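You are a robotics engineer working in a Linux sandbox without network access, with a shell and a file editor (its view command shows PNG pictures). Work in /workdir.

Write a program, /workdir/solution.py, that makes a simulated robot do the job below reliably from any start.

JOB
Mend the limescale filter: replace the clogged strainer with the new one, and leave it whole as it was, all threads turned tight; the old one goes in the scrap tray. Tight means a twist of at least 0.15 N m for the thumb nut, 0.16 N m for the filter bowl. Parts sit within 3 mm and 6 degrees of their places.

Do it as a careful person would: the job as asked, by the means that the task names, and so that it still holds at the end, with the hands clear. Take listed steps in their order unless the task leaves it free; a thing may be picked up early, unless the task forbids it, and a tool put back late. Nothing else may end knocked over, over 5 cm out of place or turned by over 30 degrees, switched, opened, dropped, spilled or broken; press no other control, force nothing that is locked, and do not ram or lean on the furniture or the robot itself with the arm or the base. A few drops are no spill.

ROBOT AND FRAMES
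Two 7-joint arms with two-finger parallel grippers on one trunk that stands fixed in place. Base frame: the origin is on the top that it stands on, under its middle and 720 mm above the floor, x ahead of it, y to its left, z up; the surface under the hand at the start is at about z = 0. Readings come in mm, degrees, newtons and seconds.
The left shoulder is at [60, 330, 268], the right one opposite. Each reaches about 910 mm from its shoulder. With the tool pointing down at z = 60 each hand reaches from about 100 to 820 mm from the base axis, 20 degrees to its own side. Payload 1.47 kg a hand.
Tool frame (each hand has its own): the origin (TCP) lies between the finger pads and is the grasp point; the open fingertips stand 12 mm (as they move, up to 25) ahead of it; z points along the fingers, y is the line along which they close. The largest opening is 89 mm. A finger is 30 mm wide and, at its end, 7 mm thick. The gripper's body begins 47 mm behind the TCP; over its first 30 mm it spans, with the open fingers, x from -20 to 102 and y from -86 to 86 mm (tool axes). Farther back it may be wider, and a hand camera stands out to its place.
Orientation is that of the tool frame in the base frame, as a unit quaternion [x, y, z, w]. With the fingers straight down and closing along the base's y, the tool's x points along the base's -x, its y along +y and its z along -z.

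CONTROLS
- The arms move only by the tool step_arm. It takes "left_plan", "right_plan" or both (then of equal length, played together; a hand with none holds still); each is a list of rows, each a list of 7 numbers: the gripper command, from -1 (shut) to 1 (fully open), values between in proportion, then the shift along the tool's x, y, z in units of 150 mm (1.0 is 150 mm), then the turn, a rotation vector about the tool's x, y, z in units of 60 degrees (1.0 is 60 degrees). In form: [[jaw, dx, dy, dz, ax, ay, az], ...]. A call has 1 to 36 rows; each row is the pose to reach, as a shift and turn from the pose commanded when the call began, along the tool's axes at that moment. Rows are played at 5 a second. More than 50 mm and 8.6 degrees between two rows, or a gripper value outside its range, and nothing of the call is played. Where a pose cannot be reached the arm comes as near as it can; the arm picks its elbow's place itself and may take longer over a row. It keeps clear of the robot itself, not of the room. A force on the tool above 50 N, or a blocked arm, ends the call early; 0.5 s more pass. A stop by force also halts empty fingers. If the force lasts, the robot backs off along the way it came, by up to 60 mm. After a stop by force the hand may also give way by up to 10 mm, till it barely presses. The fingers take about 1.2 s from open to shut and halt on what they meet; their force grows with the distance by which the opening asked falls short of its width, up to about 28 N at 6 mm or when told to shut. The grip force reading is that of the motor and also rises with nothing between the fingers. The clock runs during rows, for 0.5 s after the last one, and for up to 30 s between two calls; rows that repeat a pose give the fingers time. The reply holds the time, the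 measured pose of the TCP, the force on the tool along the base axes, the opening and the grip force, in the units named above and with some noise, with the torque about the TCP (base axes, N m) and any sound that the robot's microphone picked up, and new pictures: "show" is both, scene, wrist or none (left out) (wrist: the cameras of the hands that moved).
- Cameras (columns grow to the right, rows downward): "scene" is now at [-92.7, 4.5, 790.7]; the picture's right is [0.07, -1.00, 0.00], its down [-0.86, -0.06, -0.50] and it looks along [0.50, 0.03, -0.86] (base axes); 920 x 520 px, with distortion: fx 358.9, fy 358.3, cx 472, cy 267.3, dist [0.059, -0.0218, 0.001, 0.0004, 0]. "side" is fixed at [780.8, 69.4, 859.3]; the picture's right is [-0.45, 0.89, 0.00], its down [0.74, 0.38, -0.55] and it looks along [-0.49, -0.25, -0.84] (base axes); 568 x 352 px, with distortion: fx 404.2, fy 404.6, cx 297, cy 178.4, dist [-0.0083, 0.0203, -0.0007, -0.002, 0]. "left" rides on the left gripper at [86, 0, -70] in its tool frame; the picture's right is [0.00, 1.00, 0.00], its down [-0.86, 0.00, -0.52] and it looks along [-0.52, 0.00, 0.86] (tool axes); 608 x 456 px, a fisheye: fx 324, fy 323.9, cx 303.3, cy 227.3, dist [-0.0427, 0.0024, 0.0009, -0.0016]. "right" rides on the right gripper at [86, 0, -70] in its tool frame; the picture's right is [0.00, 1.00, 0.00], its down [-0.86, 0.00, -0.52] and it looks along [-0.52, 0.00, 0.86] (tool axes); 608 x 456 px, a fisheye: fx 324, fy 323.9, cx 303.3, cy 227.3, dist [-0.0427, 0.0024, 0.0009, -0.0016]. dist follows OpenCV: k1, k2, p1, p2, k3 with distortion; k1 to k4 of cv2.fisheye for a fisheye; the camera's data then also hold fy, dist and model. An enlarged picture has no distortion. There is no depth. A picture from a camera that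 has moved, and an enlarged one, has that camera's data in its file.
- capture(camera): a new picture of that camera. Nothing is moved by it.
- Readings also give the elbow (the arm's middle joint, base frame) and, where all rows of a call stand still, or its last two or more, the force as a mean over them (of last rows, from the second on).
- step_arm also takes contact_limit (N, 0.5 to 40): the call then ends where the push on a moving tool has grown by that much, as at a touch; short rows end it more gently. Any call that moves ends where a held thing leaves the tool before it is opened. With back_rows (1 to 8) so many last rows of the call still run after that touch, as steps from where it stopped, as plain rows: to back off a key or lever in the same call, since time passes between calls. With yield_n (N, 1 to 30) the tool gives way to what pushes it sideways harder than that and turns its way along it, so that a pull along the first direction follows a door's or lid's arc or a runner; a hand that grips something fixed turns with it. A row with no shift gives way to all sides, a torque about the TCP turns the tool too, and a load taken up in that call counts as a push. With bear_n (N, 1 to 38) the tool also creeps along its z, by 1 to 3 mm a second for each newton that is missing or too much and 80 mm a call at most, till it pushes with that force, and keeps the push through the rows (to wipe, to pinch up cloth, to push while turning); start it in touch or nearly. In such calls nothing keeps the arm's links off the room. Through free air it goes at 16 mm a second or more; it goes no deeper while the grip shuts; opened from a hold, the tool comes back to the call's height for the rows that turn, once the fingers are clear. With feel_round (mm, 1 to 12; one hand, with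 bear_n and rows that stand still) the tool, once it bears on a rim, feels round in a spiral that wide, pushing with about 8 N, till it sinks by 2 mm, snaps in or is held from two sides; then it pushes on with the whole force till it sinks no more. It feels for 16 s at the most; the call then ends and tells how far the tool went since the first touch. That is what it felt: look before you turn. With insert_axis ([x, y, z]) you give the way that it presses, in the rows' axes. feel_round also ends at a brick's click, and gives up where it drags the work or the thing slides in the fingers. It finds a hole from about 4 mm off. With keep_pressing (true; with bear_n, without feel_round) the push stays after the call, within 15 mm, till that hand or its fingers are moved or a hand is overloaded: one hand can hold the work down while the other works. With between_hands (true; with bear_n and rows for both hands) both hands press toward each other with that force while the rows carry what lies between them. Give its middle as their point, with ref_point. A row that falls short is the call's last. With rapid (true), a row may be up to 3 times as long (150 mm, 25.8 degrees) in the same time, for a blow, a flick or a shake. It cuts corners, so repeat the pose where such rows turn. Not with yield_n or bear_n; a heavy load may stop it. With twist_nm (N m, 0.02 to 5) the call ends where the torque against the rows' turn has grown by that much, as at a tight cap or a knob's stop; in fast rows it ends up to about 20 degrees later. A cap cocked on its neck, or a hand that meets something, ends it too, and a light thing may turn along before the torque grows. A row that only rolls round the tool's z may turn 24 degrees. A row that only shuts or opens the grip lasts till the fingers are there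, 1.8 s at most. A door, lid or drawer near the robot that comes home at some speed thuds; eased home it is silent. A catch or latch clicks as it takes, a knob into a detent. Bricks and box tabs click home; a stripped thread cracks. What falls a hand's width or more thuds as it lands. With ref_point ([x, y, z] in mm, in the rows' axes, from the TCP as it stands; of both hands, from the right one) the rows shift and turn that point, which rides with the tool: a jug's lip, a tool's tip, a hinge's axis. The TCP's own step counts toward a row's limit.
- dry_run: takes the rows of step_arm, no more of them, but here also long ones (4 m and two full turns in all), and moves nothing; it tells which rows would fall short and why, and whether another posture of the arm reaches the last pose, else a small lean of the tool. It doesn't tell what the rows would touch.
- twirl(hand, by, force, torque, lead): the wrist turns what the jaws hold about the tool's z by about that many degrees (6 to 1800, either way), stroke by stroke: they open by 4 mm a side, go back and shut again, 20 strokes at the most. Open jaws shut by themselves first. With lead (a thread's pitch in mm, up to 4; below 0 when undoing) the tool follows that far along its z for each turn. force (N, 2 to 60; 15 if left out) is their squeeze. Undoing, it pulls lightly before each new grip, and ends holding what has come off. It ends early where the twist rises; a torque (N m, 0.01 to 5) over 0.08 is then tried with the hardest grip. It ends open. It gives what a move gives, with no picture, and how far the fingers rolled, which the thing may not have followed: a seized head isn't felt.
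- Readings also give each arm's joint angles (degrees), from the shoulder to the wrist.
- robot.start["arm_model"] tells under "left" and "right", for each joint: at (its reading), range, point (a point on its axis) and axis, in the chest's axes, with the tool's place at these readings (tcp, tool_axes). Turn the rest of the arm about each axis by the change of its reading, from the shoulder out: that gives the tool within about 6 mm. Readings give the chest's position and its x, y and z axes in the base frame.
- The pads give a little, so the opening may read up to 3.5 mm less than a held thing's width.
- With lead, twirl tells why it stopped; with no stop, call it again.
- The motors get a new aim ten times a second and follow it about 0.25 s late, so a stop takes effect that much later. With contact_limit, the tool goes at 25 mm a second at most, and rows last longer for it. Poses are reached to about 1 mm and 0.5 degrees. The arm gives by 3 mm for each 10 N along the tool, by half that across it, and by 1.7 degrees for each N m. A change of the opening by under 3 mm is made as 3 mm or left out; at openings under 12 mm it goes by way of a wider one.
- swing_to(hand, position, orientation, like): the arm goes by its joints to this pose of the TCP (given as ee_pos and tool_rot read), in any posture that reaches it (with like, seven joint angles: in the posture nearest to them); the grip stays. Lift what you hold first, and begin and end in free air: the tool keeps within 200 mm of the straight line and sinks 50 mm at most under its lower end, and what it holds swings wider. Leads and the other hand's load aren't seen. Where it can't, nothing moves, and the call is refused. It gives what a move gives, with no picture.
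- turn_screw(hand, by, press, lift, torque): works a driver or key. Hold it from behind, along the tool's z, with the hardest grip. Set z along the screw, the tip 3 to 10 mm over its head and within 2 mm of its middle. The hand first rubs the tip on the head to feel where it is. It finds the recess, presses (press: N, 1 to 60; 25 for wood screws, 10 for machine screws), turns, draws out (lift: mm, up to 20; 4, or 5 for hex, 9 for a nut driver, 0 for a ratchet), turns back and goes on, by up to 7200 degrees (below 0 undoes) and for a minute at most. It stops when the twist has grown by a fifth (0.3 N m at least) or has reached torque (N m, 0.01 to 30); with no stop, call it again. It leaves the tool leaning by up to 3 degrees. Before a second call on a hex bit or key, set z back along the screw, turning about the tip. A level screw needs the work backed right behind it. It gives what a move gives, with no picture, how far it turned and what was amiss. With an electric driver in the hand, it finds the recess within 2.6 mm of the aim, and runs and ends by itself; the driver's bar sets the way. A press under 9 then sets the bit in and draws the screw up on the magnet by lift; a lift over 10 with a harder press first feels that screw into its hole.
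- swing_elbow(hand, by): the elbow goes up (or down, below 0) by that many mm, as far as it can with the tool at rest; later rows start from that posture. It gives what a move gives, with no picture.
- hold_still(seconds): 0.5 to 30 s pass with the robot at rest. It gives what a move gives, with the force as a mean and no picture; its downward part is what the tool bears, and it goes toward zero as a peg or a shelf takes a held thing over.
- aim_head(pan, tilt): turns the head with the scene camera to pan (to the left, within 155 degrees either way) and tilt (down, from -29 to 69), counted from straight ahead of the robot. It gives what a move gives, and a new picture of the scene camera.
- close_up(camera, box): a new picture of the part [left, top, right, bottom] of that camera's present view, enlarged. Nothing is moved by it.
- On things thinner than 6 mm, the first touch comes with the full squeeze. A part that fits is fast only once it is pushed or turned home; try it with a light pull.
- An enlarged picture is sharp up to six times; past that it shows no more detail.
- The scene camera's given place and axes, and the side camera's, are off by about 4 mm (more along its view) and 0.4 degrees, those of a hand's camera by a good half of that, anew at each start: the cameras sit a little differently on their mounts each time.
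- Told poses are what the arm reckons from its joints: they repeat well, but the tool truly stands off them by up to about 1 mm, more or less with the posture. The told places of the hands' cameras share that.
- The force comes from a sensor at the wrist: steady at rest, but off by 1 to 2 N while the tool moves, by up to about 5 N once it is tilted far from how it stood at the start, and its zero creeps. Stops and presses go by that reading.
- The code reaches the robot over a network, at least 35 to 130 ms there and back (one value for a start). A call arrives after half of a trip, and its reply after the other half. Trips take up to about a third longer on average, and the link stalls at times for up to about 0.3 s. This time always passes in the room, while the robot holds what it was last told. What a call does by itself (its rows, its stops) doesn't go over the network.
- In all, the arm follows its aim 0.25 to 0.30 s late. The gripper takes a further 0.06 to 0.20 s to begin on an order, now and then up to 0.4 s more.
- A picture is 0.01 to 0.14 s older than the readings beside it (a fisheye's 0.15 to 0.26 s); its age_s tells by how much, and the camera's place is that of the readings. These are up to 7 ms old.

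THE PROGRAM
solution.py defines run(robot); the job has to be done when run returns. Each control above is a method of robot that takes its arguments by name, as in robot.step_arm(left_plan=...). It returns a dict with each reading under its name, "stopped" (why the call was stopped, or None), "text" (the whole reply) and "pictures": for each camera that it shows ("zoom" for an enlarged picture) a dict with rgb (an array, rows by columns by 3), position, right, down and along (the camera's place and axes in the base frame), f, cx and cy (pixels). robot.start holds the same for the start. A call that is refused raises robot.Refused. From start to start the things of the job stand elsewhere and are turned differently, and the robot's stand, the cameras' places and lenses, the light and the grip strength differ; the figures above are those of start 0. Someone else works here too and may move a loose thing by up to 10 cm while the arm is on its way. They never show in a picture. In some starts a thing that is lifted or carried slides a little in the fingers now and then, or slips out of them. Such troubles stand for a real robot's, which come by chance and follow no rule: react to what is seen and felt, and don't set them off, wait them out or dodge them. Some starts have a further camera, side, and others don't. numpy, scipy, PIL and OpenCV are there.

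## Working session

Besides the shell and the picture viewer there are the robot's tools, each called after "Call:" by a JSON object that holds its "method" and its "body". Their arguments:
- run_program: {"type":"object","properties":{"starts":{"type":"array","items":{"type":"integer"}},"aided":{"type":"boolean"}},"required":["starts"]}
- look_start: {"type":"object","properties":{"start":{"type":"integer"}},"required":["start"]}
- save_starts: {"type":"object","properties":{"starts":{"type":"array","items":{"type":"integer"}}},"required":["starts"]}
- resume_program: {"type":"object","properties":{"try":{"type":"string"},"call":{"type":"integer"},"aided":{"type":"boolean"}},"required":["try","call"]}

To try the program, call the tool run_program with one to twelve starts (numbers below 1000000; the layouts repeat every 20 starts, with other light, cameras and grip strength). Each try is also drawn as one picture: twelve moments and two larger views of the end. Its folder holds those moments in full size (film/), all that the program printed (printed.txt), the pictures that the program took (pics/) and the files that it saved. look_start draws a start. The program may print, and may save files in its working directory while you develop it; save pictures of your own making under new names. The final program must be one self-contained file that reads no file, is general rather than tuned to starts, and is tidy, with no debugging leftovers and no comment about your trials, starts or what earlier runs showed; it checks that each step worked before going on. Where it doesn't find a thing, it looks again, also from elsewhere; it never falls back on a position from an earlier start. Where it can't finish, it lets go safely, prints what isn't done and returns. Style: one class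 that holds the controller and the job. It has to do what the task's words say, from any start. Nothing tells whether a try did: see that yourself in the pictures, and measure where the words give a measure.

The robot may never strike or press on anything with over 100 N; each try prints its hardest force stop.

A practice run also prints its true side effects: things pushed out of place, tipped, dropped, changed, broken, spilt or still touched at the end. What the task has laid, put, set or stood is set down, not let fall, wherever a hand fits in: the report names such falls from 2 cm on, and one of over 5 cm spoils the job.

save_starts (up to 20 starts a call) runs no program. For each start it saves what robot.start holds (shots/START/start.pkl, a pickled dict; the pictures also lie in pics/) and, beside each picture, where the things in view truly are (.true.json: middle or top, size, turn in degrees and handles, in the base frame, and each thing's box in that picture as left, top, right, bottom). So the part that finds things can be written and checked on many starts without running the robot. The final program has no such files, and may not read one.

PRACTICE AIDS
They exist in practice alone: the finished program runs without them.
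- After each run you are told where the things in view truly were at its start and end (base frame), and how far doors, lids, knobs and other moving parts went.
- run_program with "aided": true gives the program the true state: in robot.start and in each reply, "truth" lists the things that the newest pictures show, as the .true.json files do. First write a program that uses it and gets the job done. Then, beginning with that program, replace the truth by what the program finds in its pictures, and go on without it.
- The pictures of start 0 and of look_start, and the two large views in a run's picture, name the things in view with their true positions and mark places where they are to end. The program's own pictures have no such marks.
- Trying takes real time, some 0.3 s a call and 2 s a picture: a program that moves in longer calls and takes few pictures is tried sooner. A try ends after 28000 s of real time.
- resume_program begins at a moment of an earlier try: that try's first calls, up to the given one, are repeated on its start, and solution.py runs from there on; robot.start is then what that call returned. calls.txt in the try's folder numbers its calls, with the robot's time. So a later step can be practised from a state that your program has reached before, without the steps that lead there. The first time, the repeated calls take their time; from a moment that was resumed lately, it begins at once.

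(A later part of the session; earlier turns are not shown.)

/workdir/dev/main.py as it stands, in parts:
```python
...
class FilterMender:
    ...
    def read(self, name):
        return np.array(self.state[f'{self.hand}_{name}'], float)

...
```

```bash
cd /workdir && wc -l dev/main.py dev/hooks.py && sed -n 1,400p dev/main.py
```

```text
  868 dev/main.py
   62 dev/hooks.py
  930 total
"""Mend the limescale filter: swap its clogged strainer for the new one and close it up tight.

Lengths are in mm and angles in degrees. A hand pose is [x, y, z, yaw, lean]: yaw is the
direction of the tool's x (the camera's side), lean its tilt about the line the fingers close on.
"""
from types import SimpleNamespace

import cv2
import numpy as np
from scipy.optimize import differential_evolution, least_squares
from scipy.spatial.transform import Rotation

SIDES = {'left': 1, 'right': -1}
FLIP = np.diag([1.0, -1.0, -1.0])
REACH = (235.0, 700.0)      # from the shoulder, with the fingers straight down
ROLL = 150.0                # the wrist's roll, either way from its middle
ROD_TOP = 120.0
LOWEST_ON_ROD = 74.8        # TCP height at which the palm just clears the rod
TRAVEL_Z = 190.0
TRAY_FLOOR = 5.0
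CELL = 5.0                  # of the map of the table
MAP_MIDDLE, MAP_HALF = np.array([350.0, 0.0]), 650.0
EDGE_BINS = 12
TRIES = 6

# How a thing looks from afar: rows of (colour class, height, inner radius, outer radius).
FILTER_LOOK = (('pale', 142, 0, 14), ('edge', 142, 15, 21), ('other', 98, 0, 24),
               ('black', 5, 38, 50), ('wood', 0, 86, 94), ('wood', 0, 94, 102))
HEAD_LOOK = (('warm', 26, 26, 32), ('other', 5, 38, 50), ('wood', 0, 86, 94), ('wood', 0, 94, 102))
SCRAP_LOOK = (('red', 22, 0, 60), ('red', 22, 52, 62), ('wood', 10, 90, 102))
SPARES_LOOK = (('hole', 27, 0, 4), ('white', 27, 9, 19), ('plain', 27, 12, 17),
               ('pale', 14, 30, 55), ('plain', 10, 30, 44), ('wood', 8, 70, 80), ('wood', 8, 80, 90))


class FilterMender:
    """The controller of the robot and the job it does. A step that fails raises RuntimeError."""

    def __init__(self, robot):
        self.robot = robot
        self.state = dict(robot.start)
        self.hand = 'right'
        self.aim = self.command = None      # the wanted pose; (position, axes) last commanded
        self.opening = 89.0
        self.lens = None                    # the hand camera in the tool's frame, as told
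        self.mount = np.zeros(6)            # its true shift and turn from there
        self.scale = 1.0                    # how much larger than told its lens shows things
        self.axis = self.scrap = self.spares = None
        self.cells = self.grid(MAP_MIDDLE, MAP_HALF, CELL)
        self.bare = self.grid([250, 0], 200, 10).reshape(-1, 3)
        self.margin = None                  # of each cell from the edge of the open table
        self.held = None
        self.bowl = self.part('filter bowl', 'pale', 18.1, 116.3, 26, 12, pitch=2.0, turns=3)
        self.nut = self.part('thumb nut', 'green', 14.55, 12, 108, 10.5, pitch=1.25, turns=6)
        self.softener = self.part('softener cartridge', 'blue', 21.5, 22, 86, 16)
        self.carbon = self.part('carbon cartridge', 'black', 21.5, 22, 64, 16)
        self.spacer = self.part('spacer disc', 'yellow', 22.25, 8, 56, 6.5)
        self.old = self.part('clogged strainer', 'warm', 21.5, 22, 34, 14)
        self.new = self.part('new strainer', 'white', 21.5, 22, 34, 10)
        self.parts = [self.bowl, self.nut, self.softener, self.carbon, self.spacer,
                      self.old, self.new]

    # ------------------------------------------------------------------ shapes

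    def part(self, name, colour, radius, height, seat, depth, pitch=0.0, turns=0):
        """Describe a part: seat is the height of its foot in the filter, depth how far the
        fingertips reach below its top, and place where its foot is (None: in the filter)."""
        look = [(colour, height, 8, radius - 2), ('hole', height, 0, 5),
                ('edge', height, radius - 2, radius + 1)]
        if height > 100:
            outline = [self.lobes(radius - 1, 0), self.lobes(radius, -1, 108)]
            look = [(colour, height, 0, 16), ('edge', height, 16, 19), ('other', 80, 0, 26),
                    ('other', 8, 0, 28), ('wood', 0, 38, 48)]
        elif pitch:
            outline = [self.lobes(radius - 0.6, 0), self.lobes(radius, -0.6, 108),
                       self.ring(4.7, 0, count=16)]
        else:
            outline = [self.ring(radius - 0.6, 0), self.ring(radius, -0.6, 125, 32),
                       self.ring(6.15, 0, count=20), self.ring(-5.55, -0.6, 120, 12)]
        return SimpleNamespace(
            name=name, colour=colour, radius=radius, height=height, seat=seat, depth=depth,
            pitch=pitch, turns=turns, girth=30.0 if height > 100 else radius,
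            outline=np.concatenate(outline), look=look, place=None, offset=None, tilt=0.0)

    @staticmethod
    def ring(radius, z, reach=180, count=48):
        """Short pieces of a level circle, within reach degrees of the side facing the camera."""
        angle = np.radians((np.arange(count)[:, None] + 0.5) * 2 * reach / count - reach + [-1, 1])
        return np.stack([radius * np.cos(angle), radius * np.sin(angle), z + 0 * angle], -1)

    @staticmethod
    def lobes(radius, z, reach=180):
        """Short pieces of the outline of a ten-lobed grip: each flute's floor and rising side."""
        angle = np.radians(np.arange(-reach, reach, 36)[:, None] + np.linspace(0, 18, 5))
        radius = radius * np.array([0.92, 0.917, 0.92, 0.957, 1])
        line = np.stack([radius * np.cos(angle), radius * np.sin(angle), z + 0 * angle], -1)
        return np.stack([line[:, :-1], line[:, 1:]], 2).reshape(-1, 2, 3)

    @staticmethod
    def flanks(radius, low, high, count=6):
        """Short pieces of the two sides of an upright cylinder."""
        z = np.linspace(low, high, count + 1)
        return np.array([[[0, side * radius, z[i]], [0, side * radius, z[i + 1]]]
                         for i in range(count) for side in (1, -1)])

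    @staticmethod
    def grid(middle, half, step):
        ticks = np.arange(-half, half + step / 2, step)
        x, y = np.meshgrid(middle[0] + ticks, middle[1] + ticks, indexing='ij')
        return np.dstack([x, y, 0 * x])

    @staticmethod
    def apart(a, b):
        """Level distance between points."""
        return np.linalg.norm(np.asarray(a)[..., :2] - np.asarray(b)[..., :2], axis=-1)

    @staticmethod
    def attitude(yaw, lean=0.0):
        return Rotation.from_euler('ZY', [yaw, -lean], degrees=True).as_matrix() @ FLIP

    @staticmethod
    def fingertip(gap):
        """How far the fingertips stand ahead of the TCP: they swing on 55 mm links."""
        return np.sqrt(55 ** 2 - (gap / 2 - 9.035) ** 2) - 30.04

    # ------------------------------------------------------------------ moving

    def call(self, control, **arguments):
        reply = getattr(self.robot, control)(**arguments)
        self.state.update(reply)
        return reply

    def read(self, name):
        return np.array(self.state[f'{self.hand}_{name}'], float)

    def tool_axes(self):
        return Rotation.from_quat(self.read('tool_rot')).as_matrix()

    def shoulder(self, hand):
        point = self.robot.start['arm_model'][hand]['point'][1]
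        return self.state['chest position'] + point @ np.array(self.state['chest axes'])

    def bearing(self, point):
        """The yaw at which the wrist is in the middle of its roll over this point."""
        x, y = np.asarray(point)[:2] - self.shoulder(self.hand)[:2]
        return np.degrees(np.arctan2(y, x))

    def measured_pose(self):
        position, axes = self.read('ee_pos'), self.tool_axes()
        wrist = self.bearing(position) + self.read('joint angles')[6] * SIDES[self.hand]
        yaw = np.degrees(np.arctan2(axes[0, 1], -axes[1, 1]))
        lean = np.degrees(np.arctan2(axes[2, 0], -axes[2, 2]))
        return np.array([*position, wrist + (yaw - wrist + 180) % 360 - 180, lean])

    def use(self, hand):
        self.hand = hand
        self.aim = self.measured_pose()
        self.command = (self.read('ee_pos'), self.tool_axes())

    def go(self, *goals, step=40.0, turn=8.0, rest=0, **options):
        """Move through the poses (None keeps a value); return why the move stopped, if it did."""
        path = [self.aim]
        for goal in goals:
            start, end = path[-1], path[-1].copy()
            for index, value in enumerate(goal):
                end[index] = end[index] if value is None else value
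            rows = max(np.linalg.norm((end - start)[:3]) / step,
                       np.linalg.norm((end - start)[3:]) / turn, 1)
            path += list(np.linspace(start, end, int(np.ceil(rows)) + 1)[1:])
        path += [path[-1]] * rest
        for first in range(1, len(path), 36):
            stopped = self.play(path[first:first + 36], options)
            if stopped:
                return stopped
        if rest and not options:
            self.trim()
        return None

    def play(self, poses, options):
        """Play the poses in one call, and keep track of what the arm was last told."""
        origin, axes = self.command
        rows, last = [], np.zeros(3)
        for pose in poses:
            turn = Rotation.from_matrix(axes.T @ self.attitude(*pose[3:])).as_rotvec(degrees=True)
            if np.linalg.norm(turn - last) > 180:
                turn -= 360 * turn / np.linalg.norm(turn)
            last = turn
            shift = (pose[:3] - origin) @ axes
            rows.append(np.r_[self.opening / 44.5 - 1, shift / 150, turn / 60].tolist())
        stopped = self.call('step_arm', **{f'{self.hand}_plan': rows}, **options)['stopped']
        measured, aim = self.measured_pose(), poses[-1].copy()
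        if stopped:
            line = np.linspace([self.aim, *poses[:-1]], poses, 100).reshape(-1, 5)
            aim = line[np.linalg.norm(line - measured, axis=1).argmin()]
        if 'bear_n' in options:
            aim[2] = measured[2]
        astray = np.abs(measured - aim).max() > 4
        self.aim, self.command = aim, (aim[:3], self.attitude(*aim[3:]))
        if astray or 'feel_round' in options:
            self.use(self.hand)
        if self.held and not self.grips(self.held):
            raise RuntimeError(f'the {self.held.name} slipped out of the fingers')
        if (astray or stopped) and not options:
            raise RuntimeError(stopped or 'the arm fell short of its pose')
        return stopped

    def trim(self):
        """At rest in free air, let the readings correct the reckoned command by half."""
        origin, axes = self.command
        error = Rotation.from_matrix(axes.T @ self.tool_axes()).as_rotvec()
        self.command = ((origin + self.read('ee_pos')) / 2,
                        axes @ Rotation.from_rotvec(error / 2).as_matrix())

    def to_height(self, z, **options):
        return self.go([None, None, z], **options)

    def set_jaws(self, opening):
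        self.opening = opening
        self.go([])

    def grips(self, part):
        return abs(self.read('finger_gap') - (2 * part.radius - 0.8)) < 3

    def travel(self, pose, rest=1):
        """Rise until all that hangs from the hand clears the work, cross over, and come down."""
        hanging = self.held.offset[2] + self.held.height if self.held else 0
        z = max(TRAVEL_Z, ROD_TOP + 12 + hanging, pose[2])
        roll = np.clip(self.aim[3] - self.bearing(self.aim), -ROLL, ROLL)
        near_yaw = self.bearing(pose) + roll
        if abs(pose[3] - near_yaw) > 70:
            self.go([None, None, max(z, self.aim[2])], [*pose[:2], z, near_yaw, 0])
            self.go([None, None, None, pose[3]], turn=23)
        self.go([None, None, max(z, self.aim[2])], [*pose[:2], z, *pose[3:]], pose, rest=rest)

    def park(self, hand, swing=85):
        """Put an empty hand up beside its shoulder, out of the head camera's view."""
        self.use(hand)
        self.to_height(430)
        yaw = swing * SIDES[hand]
        position = self.shoulder(hand) + self.attitude(yaw) @ [280, 0, -160]
        try:
            self.call('swing_to', hand=hand, position=position.tolist(),
                      orientation=Rotation.from_matrix(self.attitude(yaw)).as_quat().tolist(),
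                      like=[-swing, -30, 0, 110, 0, 100, 0])
        except self.robot.Refused:
            self.travel([*position, yaw, 0])
        self.use(hand)

    # ------------------------------------------------------------------ pictures

    @staticmethod
    def project(picture, points):
        axes = np.array([picture['right'], picture['down'], picture['along']])
        seen = (np.asarray(points, float) - picture['position']) @ axes.T
        xy = seen[..., :2] / np.maximum(seen[..., 2:], 1.0)
        k = picture.get('dist')
        if k is not None:
            r = np.linalg.norm(xy, axis=-1, keepdims=True) + 1e-9
            if picture.get('model') == 'fisheye':
                xy = xy * np.arctan(r) / r * np.polyval([*k[::-1], 1], np.arctan(r) ** 2)
            else:
                xy = xy * np.polyval([k[4], k[1], k[0], 1], np.minimum(r * r, 2.5))
        return xy * [picture['f'], picture.get('fy', picture['f'])] + [picture['cx'], picture['cy']]

    def sample(self, picture, image, points):
        """The image's values where the points appear; zero outside of it."""
        column, row = np.moveaxis(np.rint(self.project(picture, points)).astype(int), -1, 0)
        inside = (column >= 0) & (column < image.shape[1]) & (row >= 0) & (row < image.shape[0])
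        return image[row * inside, column * inside] * inside

    @staticmethod
    def remount(picture, axes, mount):
        """The picture with its camera shifted and turned on the tool whose axes are given."""
        turn = axes @ Rotation.from_rotvec(mount[3:6], degrees=True).as_matrix() @ axes.T
        moved = {key: turn @ picture[key] for key in ('right', 'down', 'along')}
        return {**picture, **moved, 'position': picture['position'] + axes @ mount[:3]}

    def wide_view(self):
        picture = self.call('capture', camera=self.hand)['pictures'][self.hand]
        axes = self.tool_axes()
        self.lens = {**picture, **{key: picture[key] @ axes for key in ('right', 'down', 'along')},
                     'position': (picture['position'] - self.read('ee_pos')) @ axes}
        return self.remount(picture, axes, self.mount)

    def close_view(self, point, half):
        """An enlarged picture of what lies within half of the point."""
        axes = self.tool_axes()
        point = (point - self.read('ee_pos')) @ axes
        half = self.lens['f'] * half / np.linalg.norm(point - self.lens['position'])
        size = np.array(self.lens['rgb'].shape[1::-1])
        half = min(half, size.min() / 2)
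        middle = np.clip(self.project(self.lens, point), half, size - half)
        box = np.r_[middle - half, middle + half].astype(int).tolist()
        picture = self.call('close_up', camera=self.hand, box=box)['pictures']['zoom']
        return self.remount(picture, axes, self.mount)

    def colours(self, picture):
        """Masks of the colour classes, judged against the table's wood in the same picture."""
        if 'colours' in picture:
            return picture['colours']
        logs = np.log(cv2.GaussianBlur(picture['rgb'].astype(np.float32), (0, 0), 0.8) + 8)
        red, light, blue = np.moveaxis(logs, -1, 0)
        hue = np.degrees(np.arctan2(light - blue, red - light))
        chroma = np.hypot(light - blue, red - light)
        table = np.array([self.sample(picture, image, self.bare) for image in (hue, chroma, light)])
        table = table[:, (np.abs(table[0] - 60) < 30) & (table[1] > 0.25) & (table[2] > 4)]
        wood = np.median(table, axis=1) if table.size else (60, 0.55, 5)
        off, rich, bright = hue - wood[0], chroma / wood[1], light - wood[2]
        woody = ((np.abs(off + 2) < 14) & (bright > -1.5) & (rich < 1.7)
                 & (rich > 0.74 - np.clip(bright, 0, 0.16)))
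        steps = cv2.morphologyEx(logs, cv2.MORPH_GRADIENT, np.ones((3, 3))).max(-1)
        pits = cv2.morphologyEx(light, cv2.MORPH_BLACKHAT, np.ones((31, 31)))
        picture['colours'] = dict(
            wood=woody, other=~woody, edge=steps > 0.1, plain=steps < 0.2, hole=pits > 0.35,
            red=(np.abs(hue) < 25) & (chroma > 0.45),
            yellow=(off > 9) & (off < 50) & (rich > 1.05),
            green=(np.abs(hue - 145) < 45) & (chroma > 0.12),
            blue=(hue < -90) & (chroma > 0.2),
            black=(bright < -0.35) & ~woody & (rich < 0.9),
            warm=(np.abs(off - 5) < 30) & (rich > 0.5),
            pale=(rich < 0.62) & (bright > -0.5),
            white=(rich < 0.55) & (bright > -0.6))
        return picture['colours']

    def locate(self, picture, look, middle, half, step=2.0):
        """The places within half of the middle that best match a look, as (score, place)."""
        grid = self.grid(middle, half, step) + [0, 0, middle[2]]
        score = self.apart(grid, self.state['chest position']) > 110
        for colour, z, inner, outer in look:
            view = self.sample(picture, self.colours(picture)[colour], grid + [0, 0, z])
            radius = self.apart(self.grid([0, 0], step * np.ceil(outer / step), step), [0, 0])
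            kernel = ((radius >= inner) & (radius <= outer)).astype(np.float32)
            share = cv2.filter2D(view.astype(np.float32), -1, kernel / kernel.sum())
            score = score * share
        found = []
        for _ in range(3):
            best = np.unravel_index(score.argmax(), score.shape)
            found.append((score[best], grid[best]))
            score = score * (self.apart(grid, grid[best]) > 30)
        return found

    @staticmethod
    def edge_gaps(picture):
        """For each direction, every pixel's distance from the nearest edge running that way."""
        if 'gaps' not in picture:
            smooth = cv2.GaussianBlur(picture['rgb'].astype(np.float32) * 8, (0, 0), 1.3)
            dx, dy = cv2.Sobel(smooth, -1, 1, 0), cv2.Sobel(smooth, -1, 0, 1)
            strongest = np.hypot(dx, dy).argmax(2)[..., None]
            dx, dy = (np.take_along_axis(d, strongest, 2)[..., 0] for d in (dx, dy))
            grain = float(np.median(np.hypot(dx, dy)))
            edges = cv2.Canny(dx.astype(np.int16), dy.astype(np.int16), 1.8 * grain, 3.5 * grain,
                              L2gradient=True) > 0
            normal = np.arctan2(dy, dx)
            picture['gaps'] = np.array([cv2.distanceTransform(
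                (~edges | (np.abs(np.cos(normal - way)) > 0.33)).astype(np.uint8), cv2.DIST_L2, 5)
                for way in np.arange(EDGE_BINS) * np.pi / EDGE_BINS])
        return picture['gaps']

    def fit(self, picture, outline, origin, shift, tilt=(0, 0), spin=0, size=0, frame=None):
        """Lay an outline on the picture's edges, searching the given spans round the origin.

        Spans are along and about the frame's axes (x to the camera and z up, if none is given).
        The result's match is the share of the outline that lies on an edge.
        """
        origin = np.asarray(origin, float)
        sight = picture['position'] - origin
        if frame is None:
            frame = Rotation.from_euler('z', np.arctan2(sight[1], sight[0])).as_matrix()
        gaps = self.edge_gaps(picture)

        def misses(trials):
            turns = frame @ Rotation.from_euler('XYZ', trials[:, 3:6], degrees=True).as_matrix()
            turns = turns * (self.scale + trials[:, 6, None, None])
            points = outline.reshape(-1, 3) @ turns.transpose(0, 2, 1)
            pixels = self.project(picture, points + (origin + trials[:, :3] @ frame.T)[:, None])
            column, row = np.rint((pixels[:, ::2] + pixels[:, 1::2]) / 2).astype(int).T
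            across, down = (pixels[:, 1::2] - pixels[:, ::2]).T
            way = np.rint(np.arctan2(down, across) * EDGE_BINS / np.pi).astype(int) % EDGE_BINS
            inside = (column >= 0) & (column < gaps.shape[2]) & (row >= 0) & (row < gaps.shape[1])
            gap = np.where(inside, gaps[way, row * inside, column * inside], 99)
            return np.minimum(gap, 99) * np.linalg.norm(sight) / picture['f']

        def cost(trials):
            square = misses(trials.T * spans) ** 2
            return -(1 / (1 + square / 0.06) + 1 / (1 + square / 1.5)).mean(0)

        spans = np.array([*shift, *tilt, spin, size], float)
        best = spans * differential_evolution(
            cost, [(-1, 1)] * 7, init=np.random.default_rng(0).uniform(-1, 1, (150, 7)),
            maxiter=70, tol=2e-3, recombination=0.9, vectorized=True, updating='deferred',
            polish=False, seed=0).x
        return SimpleNamespace(point=origin + frame @ best[:3], tilt=best[3:5],
                               size=self.scale + best[6], match=(misses(best[None]) < 0.35).mean())

    def fit_part(self, picture, part, top, shift, **spans):
        """Find the part's top face near the given point; None if it isn't there."""
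        found = self.fit(picture, part.outline, top, shift, spin=20 * bool(part.pitch), **spans)
        face = found.point + self.ring(part.radius * 0.7, 0, 140)[:, 0]
        coloured = self.sample(picture, self.colours(picture)[part.colour], face).mean()
        return found if found.match > 0.42 and (coloured > 0.3 or found.match > 0.7
                                                and part.pitch) else None
```

```bash
cd /workdir && sed -n 400,900p dev/main.py; cat dev/hooks.py
```

```text
                                                and part.pitch) else None

    # ------------------------------------------------------------------ the table

    def survey(self):
        """Find the filter and both trays, map the open table and choose the arm to work with."""
        looks = dict(axis=FILTER_LOOK, scrap=SCRAP_LOOK, spares=SPARES_LOOK)
        wood = np.zeros(self.cells.shape[:2], bool)
        for swing, pan in ((85, 0), (110, 25), (60, -25)):
            for hand in SIDES:
                self.park(hand, swing)
            pictures = [self.call('aim_head', pan=pan, tilt=62)['pictures']['scene']]
            wood |= self.sample(pictures[0], self.colours(pictures[0])['wood'], self.cells)
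            if pan and 'side' in self.robot.start['pictures']:
                pictures.append(self.call('capture', camera='side')['pictures']['side'])
            for name, look in list(looks.items()):
                score, place = max((self.locate(picture, look, [*MAP_MIDDLE, 0], 480, 3.0)[0]
                                    for picture in pictures), key=lambda found: found[0])
                if score > 0.3:
                    setattr(self, name, place)
                    del looks[name]
            if not looks:
                self.map_table(wood, pictures[0]['position'])
                self.use(min(SIDES, key=self.strain))
                self.new.place = self.spares + [0, 0, TRAY_FLOOR]
                return
        raise RuntimeError('the filter and both trays are not all in sight')

    def strain(self, hand):
        """How near to the ends of its reach this arm would have to work."""
        span = self.apart([self.axis, self.scrap, self.spares], self.shoulder(hand))
        return max(np.maximum(REACH[0] + 100 - span, span - REACH[1]) + [60, 0, 0])

    def map_table(self, wood, eye):
        """Measure each cell's distance from the edge of the open table, negative beyond it."""
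        self.bare = self.cells[wood & (self.apart(self.cells, self.axis) < 400)]
        behind = self.axis + (self.axis - eye) * 150 / (eye[2] - 150)
        for middle, radius in ((self.axis, 90), (self.scrap, 98), (self.spares, 88),
                               ((self.axis + behind) / 2, 48), (behind, 36)):
            wood = wood | (self.apart(self.cells, middle) < radius)
        table = cv2.morphologyEx(wood.astype(np.uint8), cv2.MORPH_CLOSE, np.ones((3, 3)))
        table = cv2.morphologyEx(table, cv2.MORPH_OPEN,
                                 cv2.getStructuringElement(cv2.MORPH_ELLIPSE, (23, 23)))
        self.margin = CELL * (cv2.distanceTransform(table, cv2.DIST_L2, 5)
                              - cv2.distanceTransform(1 - table, cv2.DIST_L2, 5))

    def loose_parts(self, but):
        return [part for part in self.parts if part.place is not None and part is not but]

    def free_spot(self, part):
        """The nearest place to the filter with room for the part and for the hand round it."""
        tall = part is self.bowl
        span = self.apart(self.cells, self.shoulder(self.hand))
        keep_off = [(self.axis, 175 if tall else 130), (self.state['chest position'], 190),
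                    (self.scrap, 160 if tall else 120), (self.spares, 160 if tall else 115)]
        keep_off += [(self.shoulder(hand), 200) for hand in SIDES]
        keep_off += [(other.place, 150 if tall or other is self.bowl else 80)
                     for other in self.loose_parts(part)]
        room = np.min([self.apart(self.cells, point) - distance for point, distance in keep_off]
                      + [self.margin - 80, span - REACH[0] - 30, REACH[1] - 30 - span], axis=0)
        merit = 20 * np.minimum(room, 0) - self.apart(self.cells, self.axis)
        return self.cells[np.unravel_index(merit.argmax(), merit.shape)].copy()

    def clearance(self, pose, part):
        """The least room between the hand, open round the part, and the things about it."""
        jaw = part.radius + 7
        boxes = (((-15, 15), (jaw, jaw + 8), (22, 22)), ((-15, 15), (jaw, jaw + 22), (-10, -10)),
                 ((-15, 15), (jaw, 86), (-40, -40)), ((-20, 20), (0, 86), (-47, -77)),
                 ((20, 102), (0, 45), (-47, -77)), ((-50, 115), (0, 50), (-90, -200)))
        hull = np.concatenate([np.stack(np.meshgrid(*(np.linspace(*span, 4) for span in box)), -1)
                               .reshape(-1, 3) for box in boxes])
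        hull = pose[:3] + np.r_[hull, hull * [1, -1, 1]] @ self.attitude(*pose[3:]).T
        things = [(other.place, other.girth, other.height) for other in self.loose_parts(part)]
        if self.apart(pose, self.axis) > 30:
            things += [(self.axis, 70, 26), (self.axis, 24, ROD_TOP)]
        things += [(tray, 70, height) for tray, height in ((self.scrap, 26), (self.spares, 16))
                   if self.apart(pose, tray) > 60]
        things += [(self.state['chest position'], 70, 900)]
        things += [(self.shoulder(hand), 70, 300) for hand in SIDES]
        room = [np.maximum(self.apart(hull, middle) - radius, hull[:, 2] - height)
                for middle, radius, height in things]
        cell = np.rint((hull[:, :2] - self.cells[0, 0, :2]) / CELL).astype(int)
        margin = self.margin[tuple(np.clip(cell, 0, len(self.margin) - 1).T)]
        return np.min([*room, margin + hull[:, 2] / 2.2])

    def pose_at(self, point, offset, part, leans=(0,)):
        """The best hand pose that brings the given point of the tool's frame to this point."""
        roll_now = self.aim[3] - self.bearing(self.aim)
        options = []
        for lean in leans:
            for roll in np.arange(-135, 136, 15):
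                yaw = self.bearing(point) + roll
                axes = self.attitude(yaw, lean)
                pose = np.array([*(point - axes @ offset), yaw, lean])
                span = self.apart(pose[:3] - 200 * axes[:, 2], self.shoulder(self.hand))
                cost = (20 * max(REACH[0] - span, span - REACH[1], 0) + 4 * abs(lean)
                        - 10 * min(self.clearance(pose, part), 20)
                        + 0.1 * abs(roll - roll_now) + 0.12 * abs(roll))
                options.append((cost, pose))
        return min(options, key=lambda option: option[0])[1]

    # ------------------------------------------------------------------ finding things

    def outlooks(self, place):
        """Wide pictures of the surroundings of a place: first from here, then from elsewhere."""
        yield self.wide_view()
        shoulder = self.shoulder(self.hand)
        for side, roll in ((0, -70), (0, 110), (130, 20), (-130, 20), (260, -110), (-260, 70)):
            spot = place + self.attitude(self.bearing(place))[:, 1] * side - shoulder
            span = np.linalg.norm(spot[:2])
            spot = shoulder + spot * np.clip(span, REACH[0] + 60, REACH[1] - 80) / span
            self.travel([*spot[:2], 340 if side else 270, self.bearing(spot) + roll, 0], rest=2)
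            yield self.wide_view()

    def relocate(self, look, place, name):
        """Find the filter or a tray anew, round the place where it last was."""
        for picture in self.outlooks(place):
            score, found = self.locate(picture, look, place, 200)[0]
            if score > 0.2:
                return found
        raise RuntimeError(f'the {name} is not in sight')

    def calibrate(self):
        """Find the filter's axis and how the hand camera truly sits, from views of the knob."""
        top = self.bowl.seat + self.bowl.height
        self.mount, self.scale = np.zeros(6), 1.0
        self.travel([*self.axis[:2], 230, self.bearing(self.axis) - 120, 0], rest=2)
        self.axis = self.relocate(FILTER_LOOK, self.axis, 'filter')
        self.travel([*self.axis[:2], 230, self.bearing(self.axis) - 120, 0])
        views = []
        for z, roll in ((230, -120), (230, 0), (230, 120), (165, 120), (165, 0), (165, -120)):
            self.go([None, None, z, self.bearing(self.axis) + roll], step=20, turn=23, rest=3)
            picture = self.close_view(self.axis + [0, 0, top], 38)
            knob = self.fit_part(picture, self.bowl, self.axis + [0, 0, top], (14, 14, 0), size=0.1)
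            if knob:
                views.append((picture, self.tool_axes(), knob))
            elif not views and roll > 0:
                break
        if len(views) < 5:
            raise RuntimeError('the knob of the filter bowl is not in sight')

        def errors(guess):
            misses = [(self.project(self.remount(picture, axes, guess), [*guess[6:], top])
                       - self.project(picture, knob.point))
                      * np.linalg.norm(knob.point - picture['position']) / picture['f'] / 0.15
                      for picture, axes, knob in views]
            return np.concatenate([*misses, guess[:3] / 3, guess[3:6] / 0.25])

        result = least_squares(errors, [*self.mount, *self.axis[:2]], loss='soft_l1', f_scale=2)
        if np.abs(result.fun).max() > 6:
            raise RuntimeError('the views of the knob disagree')
        self.mount, self.axis = result.x[:6], np.append(result.x[6:], 0)
        self.scale = np.mean([knob.size * (1 - self.mount[2] / (picture['position'][2] - top))
                              for picture, _, knob in views])

    def sight_axis(self):
        """Measure the filter's axis from above it, following the filter if it has been moved."""
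        body = [self.ring(32.7, 24.8, 130, 30), self.ring(31.5, 26, 130, 30),
                self.ring(25.5, 26, 70, 14), self.ring(24.9, 34, 100, 20)]
        rod = [self.ring(3, ROD_TOP, count=20), self.ring(4, ROD_TOP - 1, 100, 10),
               self.flanks(4, 110, 118, 4), self.flanks(5, 88, 107)]
        for _ in range(3):
            picture = self.close_view(self.axis + [0, 0, 78], 58)
            head = self.fit(picture, np.concatenate(body + rod), self.axis, (12, 12, 0))
            if head.match > 0.35:
                tip = self.fit(picture, np.concatenate(rod), head.point, (0.8, 0.8, 0))
                self.axis = tip.point if tip.match > 0.5 else head.point
                return picture
            place = self.relocate(FILTER_LOOK[2:] + (('yellow', 26, 25, 32),), self.axis, 'filter')
            self.axis = place
            self.travel(self.pose_at(place + [0, 0, 260], np.zeros(3), self.new), rest=2)
        raise RuntimeError('the filter head is not in sight')

    def find_in_filter(self, part):
        """Look into the filter; the middle of the part's top if it is there, else None."""
        home = part.seat + part.height
        self.travel(self.pose_at(self.axis + [0, 0, TRAVEL_Z], np.zeros(3), part), rest=2)
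        if part is self.bowl:
            picture = self.close_view(self.axis + [0, 0, home], 38)
        else:
            picture = self.sight_axis()
        for rise in (0, 6) if part.pitch else (0, 12, (ROD_TOP - part.seat) / 2):
            found = self.fit_part(picture, part, self.axis + [0, 0, home + rise],
                                  (0.6, 1, rise + 2), tilt=(min(rise, 10),) * 2)
            if found:
                return np.array([*self.axis[:2], found.point[2]])
        return None

    def find_on_table(self, part):
        """Find a loose part, wherever it has got to, and come to rest just above it."""
        top = self.hover(part)
        if top is not None:
            return top
        last = part.place * [1, 1, 0]
        for picture in self.outlooks(last):
            for score, place in self.locate(picture, part.look, last, 320):
                if score < 0.03 or self.apart(place, self.axis) < 30:
                    continue
                top = place + [0, 0, part.height + 2]
                found = self.fit_part(self.close_view(top, 50), part, top, (10, 10, 3))
                if found:
                    part.place = found.point - [0, 0, part.height]
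                    top = self.hover(part)
                    if top is not None:
                        return top
                    break
        raise RuntimeError(f'the {part.name} is not in sight')

    def hover(self, part):
        """Go above the place of a loose part; the middle of its top if it is there, else None."""
        top = part.place + [0, 0, part.height]
        self.opening = 2 * part.radius + 14
        self.travel(self.grasp_pose(part, top) + [0, 0, 50, 0, 0], rest=2)
        found = self.fit_part(self.close_view(top, 42), part, top, (14, 14, 7))
        if not found:
            return None
        part.place = found.point - [0, 0, part.height]
        return found.point

    def sight_held(self):
        """Measure how the held part sits in the fingers."""
        part, origin, axes = self.held, self.read('ee_pos'), self.tool_axes()
        top = origin + axes @ part.offset
        frame = axes @ FLIP @ Rotation.from_euler('y', part.tilt, degrees=True).as_matrix()
        picture = self.close_view(top, 36)
        fits = [self.fit_part(picture, part, top, (span, 1.5, span), tilt=(0, 2.5 * span),
                              frame=frame) for span in (2, 10)]
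        if not any(fits):
            raise RuntimeError(f'the {part.name} is not seen in the fingers')
        found = max(filter(None, fits), key=lambda fit: fit.match)
        part.offset = (found.point - origin) @ axes * [1, 0, 1]
        part.tilt += found.tilt[1]

    # ------------------------------------------------------------------ handling parts

    def grasp_pose(self, part, top):
        """The hand pose for gripping the part whose top is there; leaning only if it has to."""
        pads = np.array([0, 0, self.fingertip(2 * part.radius)])
        leans = (0,) if part.place is None else (0, 12, -12, 24, -24)
        pose = self.pose_at(top - [0, 0, part.depth], pads, part, leans)
        lowest = top[2] - part.height + 1.5 + 15 * abs(np.sin(np.radians(pose[4])))
        pose[2] += max(0, lowest - (top[2] - part.depth))
        if part.place is None:
            pose[2] = max(pose[2], LOWEST_ON_ROD)
        return pose

    def grasp(self, part, top, pose):
        """Lower the open fingers round the part and shut them."""
        self.opening = 2 * part.radius + 14
        above = pose + [0, 0, part.depth + 8, 0, 0]
        if np.abs(pose - self.aim)[3:].max() > 20:
            self.travel(above + [0, 0, 20, 0, 0], rest=0)
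        self.go([*above[:2], None, *above[3:]], above, step=15)
        if self.go(pose, step=5, contact_limit=5):
            if self.aim[2] > pose[2] + 3:
                raise RuntimeError(f'the fingers met something beside the {part.name}')
            self.to_height(self.aim[2] + 1.2)
        self.shut_on(part)
        part.offset = (top - self.aim[:3]) @ self.attitude(*self.aim[3:])
        part.tilt = self.aim[4]

    def shut_on(self, part):
        self.set_jaws(0)
        if not self.grips(part):
            raise RuntimeError(f'the fingers missed the {part.name}')
        self.held = part

    def release(self):
        part, self.held = self.held, None
        self.set_jaws(2 * part.radius + 12)
        self.trim()

    def regrip(self, part, roll):
        """Take a new hold of a threaded part with the wrist rolled back."""
        self.release()
        self.go([*self.axis[:2], None, None, 0], [None, None, None, self.bearing(self.axis) + roll],
                turn=23.5)
        self.shut_on(part)

    def screw(self, part, by, **options):
        """Roll the wrist (counter-clockwise from above undoes), following the thread."""
        return self.go([None, None, self.aim[2] + part.pitch * by / 360, self.aim[3] + by],
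                       **options)

    def comes_off(self):
        """Pull lightly on the held part."""
        z = self.aim[2]
        if not self.to_height(z + 4, step=1.5, contact_limit=4):
            return True
        self.aim[2] = z
        return False

    def unscrew(self, part):
        for _ in range(2 * part.turns + 4):
            self.screw(part, self.bearing(self.axis) + ROLL - self.aim[3], turn=23.5, twist_nm=1.0)
            if self.comes_off():
                return
            self.regrip(part, -ROLL)
        raise RuntimeError(f'the {part.name} does not come off its thread')

    def take(self, part):
        """Get the part into the hand, out of the filter or from where it lies, and lift it."""
        top = self.find_in_filter(part) if part.place is None else None
        if top is None:
            if part.place is None:
                part.place = self.axis.copy()
            top = self.find_on_table(part)
        pose = self.grasp_pose(part, top)
        threaded = part.pitch and part.place is None
        if threaded:
            pose[3] = self.bearing(self.axis) - ROLL
        self.grasp(part, top, pose)
        if threaded:
            self.unscrew(part)
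        if part.place is None:
            self.to_height(ROD_TOP + 8 + part.offset[2] + part.height, step=12, rest=1)
        else:
            self.to_height(self.aim[2] + 35, step=15, rest=1)
        self.sight_held()

    def set_down(self, place):
        """Stand the held part on the place, lowering it until it touches."""
        part = self.held
        for _ in range(3):
            pose = self.pose_at(place + [0, 0, part.height], part.offset, part, (part.tilt,))
            if np.abs(pose - self.aim)[[0, 1, 3, 4]].max() < 5:
                break
            self.travel(pose + [0, 0, 35, 0, 0])
            self.sight_held()
        self.go(pose + [0, 0, 8, 0, 0], step=10)
        if not self.to_height(pose[2] - 8, step=2, contact_limit=3):
            raise RuntimeError(f'nothing bears the {part.name} here')
        if self.aim[2] > pose[2] + 6:
            raise RuntimeError(f'something lies under the {part.name}')
        part.place = place
        self.release()
        self.to_height(self.aim[2] + 30, step=15)

    def lower_onto_filter(self, foot):
        """Thread the held part over the rod and lower it until its foot is at this height."""
        part = self.held
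        above = self.axis + [0, 0, ROD_TOP + 12 + max(part.height, 45)]
        self.travel(self.pose_at(above, part.offset, part), rest=2)
        self.sight_axis()
        self.sight_held()
        if abs(part.tilt) > (1.5 if part.pitch else 8):
            raise RuntimeError(f'the {part.name} sits askew in the fingers')
        lean = part.tilt if abs(part.tilt) > 0.7 else 0.0
        tcp = self.axis + [0, 0, part.height] - self.attitude(self.aim[3], lean) @ part.offset
        self.go([*tcp[:2], None, None, lean], [None, None, tcp[2] + ROD_TOP + 4], step=15, rest=2)
        end = max(tcp[2] + foot - 3, LOWEST_ON_ROD)
        for _ in range(3):
            self.to_height(end, step=5, contact_limit=4)
            if self.aim[2] < max(tcp[2] + foot, end) + 1.5:
                part.place = None
                return
            self.go([], rest=2, bear_n=8, feel_round=4)
        raise RuntimeError(f'the {part.name} does not go down over the rod')

    def tighten(self, part):
        """Screw the part, which rests on its thread, down until it is tight."""
        turned = 0.0
        for stroke in range(2 * part.turns + 4):
            start = self.aim[3]
            by = self.bearing(self.axis) - ROLL - start
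            if turned < 200:
                stopped = self.screw(part, by, turn=16, bear_n=4, twist_nm=0.3)
            else:
                far = turned - by < 360 * part.turns - 200
                stopped = self.screw(part, by, turn=23.5 if far else 7, twist_nm=0.22)
            turned += start - self.aim[3]
            if stopped and self.is_tight():
                return
            self.regrip(part, ROLL)
        raise RuntimeError(f'the {part.name} does not get tight')

    def is_tight(self):
        """Turn on in small steps until the twist is well over the one asked for."""
        twists = []
        for _ in range(6):
            self.go([None, None, None, self.aim[3] - 3])
            twists.append(self.read('moment')[2])
            if sum(twist > 0.24 for twist in twists) > 1 or twists[-1] > 0.34:
                return True
        return False

    def recover(self):
        """After a setback: note where a lost part went, free the hand and draw it back."""
        part = self.held
        on_axis = self.apart(self.aim, self.axis) < 15
        if part and self.grips(part):
            foot = self.aim[2] - part.offset[2] - part.height
            if not (on_axis and foot < ROD_TOP) or self.comes_off():
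                self.to_height(max(self.aim[2], self.aim[2] - foot + ROD_TOP + 8), step=12)
                self.set_down(self.free_spot(part))
                return
        if part:
            part.place = None if on_axis else self.aim[:3] * [1, 1, 0]
            self.release()
        elif self.opening == 0:
            self.set_jaws(min(self.read('finger_gap') + 14, 89))
        self.to_height(max(self.aim[2], TRAVEL_Z), step=20)

    # ------------------------------------------------------------------ the job

    def lay_aside(self, part):
        self.take(part)
        self.set_down(self.free_spot(part))

    def discard(self, part):
        self.take(part)
        self.travel(self.pose_at(self.scrap + [0, 0, TRAVEL_Z], np.zeros(3), part), rest=2)
        self.scrap = self.relocate(SCRAP_LOOK, self.scrap, 'scrap tray')
        self.set_down(self.scrap + [0, 0, TRAY_FLOOR])

    def is_seated(self, part):
        top = self.find_in_filter(part)
        return top is not None and abs(top[2] - part.seat - part.height) < 2

    def refit(self, part):
        if part.place is None and not part.pitch and self.is_seated(part):
            return
        self.take(part)
        self.lower_onto_filter(part.seat + part.pitch * part.turns)
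        if part.pitch:
            self.tighten(part)
        self.release()
        self.to_height(TRAVEL_Z, step=25)
        if not self.is_seated(part):
            raise RuntimeError(f'the {part.name} is not in its seat')

    def attempt(self, step, *arguments):
        for remaining in reversed(range(TRIES)):
            try:
                if remaining < TRIES - 1:
                    self.recover()
                return step(*arguments)
            except (RuntimeError, self.robot.Refused) as trouble:
                if not remaining:
                    raise
                print(f'Trying again: {trouble}')

    def mend(self):
        above = [self.bowl, self.nut, self.softener, self.carbon, self.spacer]
        steps = [(f'take off the {part.name}', self.lay_aside, part) for part in above]
        steps += [('put the clogged strainer in the scrap tray', self.discard, self.old)]
        steps += [(f'fit the {part.name}', self.refit, part) for part in [self.new, *above[::-1]]]
        try:
            self.survey()
            self.attempt(self.calibrate)
            while steps:
                self.attempt(*steps[0][1:])
                del steps[0]
            print('The filter is mended.')
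        except (RuntimeError, self.robot.Refused) as trouble:
            print(f'Stopped: {trouble}. Not done: {"; ".join(step[0] for step in steps)}.')
        self.withdraw()

    def withdraw(self):
        try:
            if self.held or self.opening == 0:
                self.recover()
            self.to_height(max(self.aim[2], 300))
        except (RuntimeError, self.robot.Refused) as trouble:
            print(f'The hand could not be drawn clear: {trouble}')


def run(robot):
    FilterMender(robot).mend()


import sys, pickle, time, traceback
class Dev(FilterMender):
    def __init__(s, robot):
        s.f = open('log.txt', 'w'); s.rec = open('rec.pkl', 'wb'); s.n = 0; s.npic = 0; s.tr = {}; s.seen = {}; s.inhand = None
        super().__init__(robot)
    def log(s, *a):
        s.f.write(' '.join(np.array2string(np.asarray(x, float), precision=1, suppress_small=True, max_line_width=999, separator=',').replace(' ', '') if isinstance(x, (np.ndarray, list, tuple)) else '%.2f' % x if isinstance(x, float) else str(x) for x in a) + '\n'); s.f.flush()
    def who(s):
        f = sys._getframe(2); names = []
        while f and f.f_code.co_name not in ('attempt', 'mend'):
            if f.f_code.co_name not in ('call', 'play', 'go', 'to_height', '<listcomp>', '<genexpr>') and f.f_code.co_name not in names: names.append(f.f_code.co_name)
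            f = f.f_back
        return '<'.join(names[:2])
    def call(s, control, **k):
        r = super().call(control, **k); s.n += 1
        for p in r['pictures'].values(): s.npic += 1; p['n'] = s.npic
        if s.hand + '_ee_pos' in r:
            extra = [l for l in r['text'].split('\n') if not l.startswith(('left', 'right', 'chest', 'head', 'time', 'stopped'))]
            s.log(s.n, 'M', s.who(), 't%.0f' % r['time'], s.measured_pose(), 'F', s.read('contact_force'), 'Mz', float(s.read('moment')[2]), 'g', s.read('finger_gap'), 'el', s.read('elbow').round(), (r['stopped'] or '').replace('stopped in row', 'STOP')[:90], *extra)
        for t in r.get('truth', ()):
            n = t['name']; s.tr[n] = t; v = np.array([*(t.get('centre') or t['top']), t['yaw'], t.get('tilt', 0)])
            if s.held and s.held.name == n and s.grips(s.held):
                o = np.r_[(v[:3] - s.read('ee_pos')) @ s.tool_axes(), v[4] - abs(s.measured_pose()[4])]
                if s.inhand is None or s.inhand[0] != n or np.abs(o - s.inhand[1]).max() > 2.2:
                    s.log(s.n, 'H' if s.inhand is None or s.inhand[0] != n else 'SLIDE', n, o); s.inhand = (n, o)
                s.seen[n] = v
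            elif n not in s.seen or np.abs(v - s.seen[n])[[0, 1, 2, 4] + [3] * (n == 'filter head')].max() > 2.5:
                if n in s.seen: s.log(s.n, 'MOVED', n, s.seen[n], v)
                s.seen[n] = v
        if not s.held: s.inhand = None
        return r
    def keep(s, kind, picture, **k):
        pickle.dump(dict(kind=kind, call=s.n, pic={a: b for a, b in picture.items() if a not in ('rgb', 'gaps', 'colours')}, truth=dict(s.tr), scale=s.scale, tcp=s.read('ee_pos'), R=s.tool_axes(), axis=s.axis, bare=s.bare[::7].astype(np.float32), **k), s.rec); s.rec.flush()
    def fit(s, picture, outline, origin, shift, **k):
        t = time.process_time(); r = super().fit(picture, outline, origin, shift, **k)
        part = next((p for p in s.parts if p.outline is outline), None); n = part.name if part else 'filter head'; e = ''
        if n in s.tr: e = r.point - s.tr[n]['centre'] - [0, 0, part.height / 2 if part else -60]
        s.log(s.n, 'FIT', s.who(), n, 'match', float(r.match), r.point, 'tilt', r.tilt, 'err', e, 'cpu', time.process_time() - t)
        s.keep('fit', picture, name=n, who=s.who(), outline=outline, origin=origin, shift=shift, k=k, result=vars(r)); return r
    def fit_part(s, picture, part, *a, **k):
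        r = super().fit_part(picture, part, *a, **k)
        if not r: s.log(s.n, 'REJECT', part.name)
        return r
    def locate(s, picture, look, middle, half, *a):
        r = super().locate(picture, look, middle, half, *a)
        s.log(s.n, 'LOC', s.who(), look[0][0], *[x for sc, p in r[:2] for x in (float(sc), p)])
        s.keep('locate', picture, look=look, middle=middle, half=half, result=r); return r
    def attempt(s, step, *a):
        def run_step(*a):
            s.log(s.n, 'STEP', step.__name__, *[p.name for p in a], 't%.0f' % s.state['time'])
            try: return step(*a)
            except Exception as e: s.log(s.n, 'TROUBLE', repr(e)); raise
        r = super().attempt(run_step, *a)
        if step.__name__ == 'calibrate': s.log(s.n, 'CAL', s.hand, s.mount, float(s.scale * 100), s.axis)
        return r
def run(robot):
    d = Dev(robot)
    try: d.mend()
    except Exception: d.log('CRASH', traceback.format_exc()); raise
    d.log('END', 't%.0f' % d.state['time'], *[x for n, t in d.tr.items() for x in (n.split()[0][:3] + n.split()[1][:2], [*(t.get('centre') or t['top']), t['yaw'], t.get('tilt', 0)])])
```

```bash
cd /workdir && python - <<'E'
import re
s=open('dev/main.py').read()
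s=s.replace("""                ('edge', height, radius - 2, radius + 1)]
        if height > 100:""","""                ('edge', height, radius - 2, radius + 1), ('lit', height, radius + 8, radius + 14)]
        if height > 100:""")
s=s.replace("""        picture['colours'] = dict(
            wood=woody, other=~woody, edge""","""        black = (bright < -0.35) & ~woody & (rich < 0.9)
        picture['colours'] = dict(
            wood=woody, other=~woody, black=black, lit=~black,
            edge""")
s=s.replace("""            black=(bright < -0.35) & ~woody & (rich < 0.9),
""","")
s=s.replace("""            if score > 0.2:
                return found""","""            if score > 0.12:
                return found""")
s=s.replace("""FILTER_LOOK[2:] + (('yellow', 26, 25, 32),), self.axis, 'filter')""","""HEAD_LOOK, self.axis, 'filter head')""")
open('dev/main.py','w').write(s)
E
cat > dev/mk.sh <<'E'
#!/bin/bash
cd /workdir && cat dev/main.py dev/hooks.py > solution.py && python -c "import ast;ast.parse(open('solution.py').read())" && awk 'length>100{print FILENAME": "FNR" too long"}' dev/main.py
E
chmod +x dev/mk.sh; dev/mk.sh; ls runs | tail -5
```

```text
dev/main.py: 32 too long
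008_start14
008_start18
008_start2
008_start4
008_start5
```

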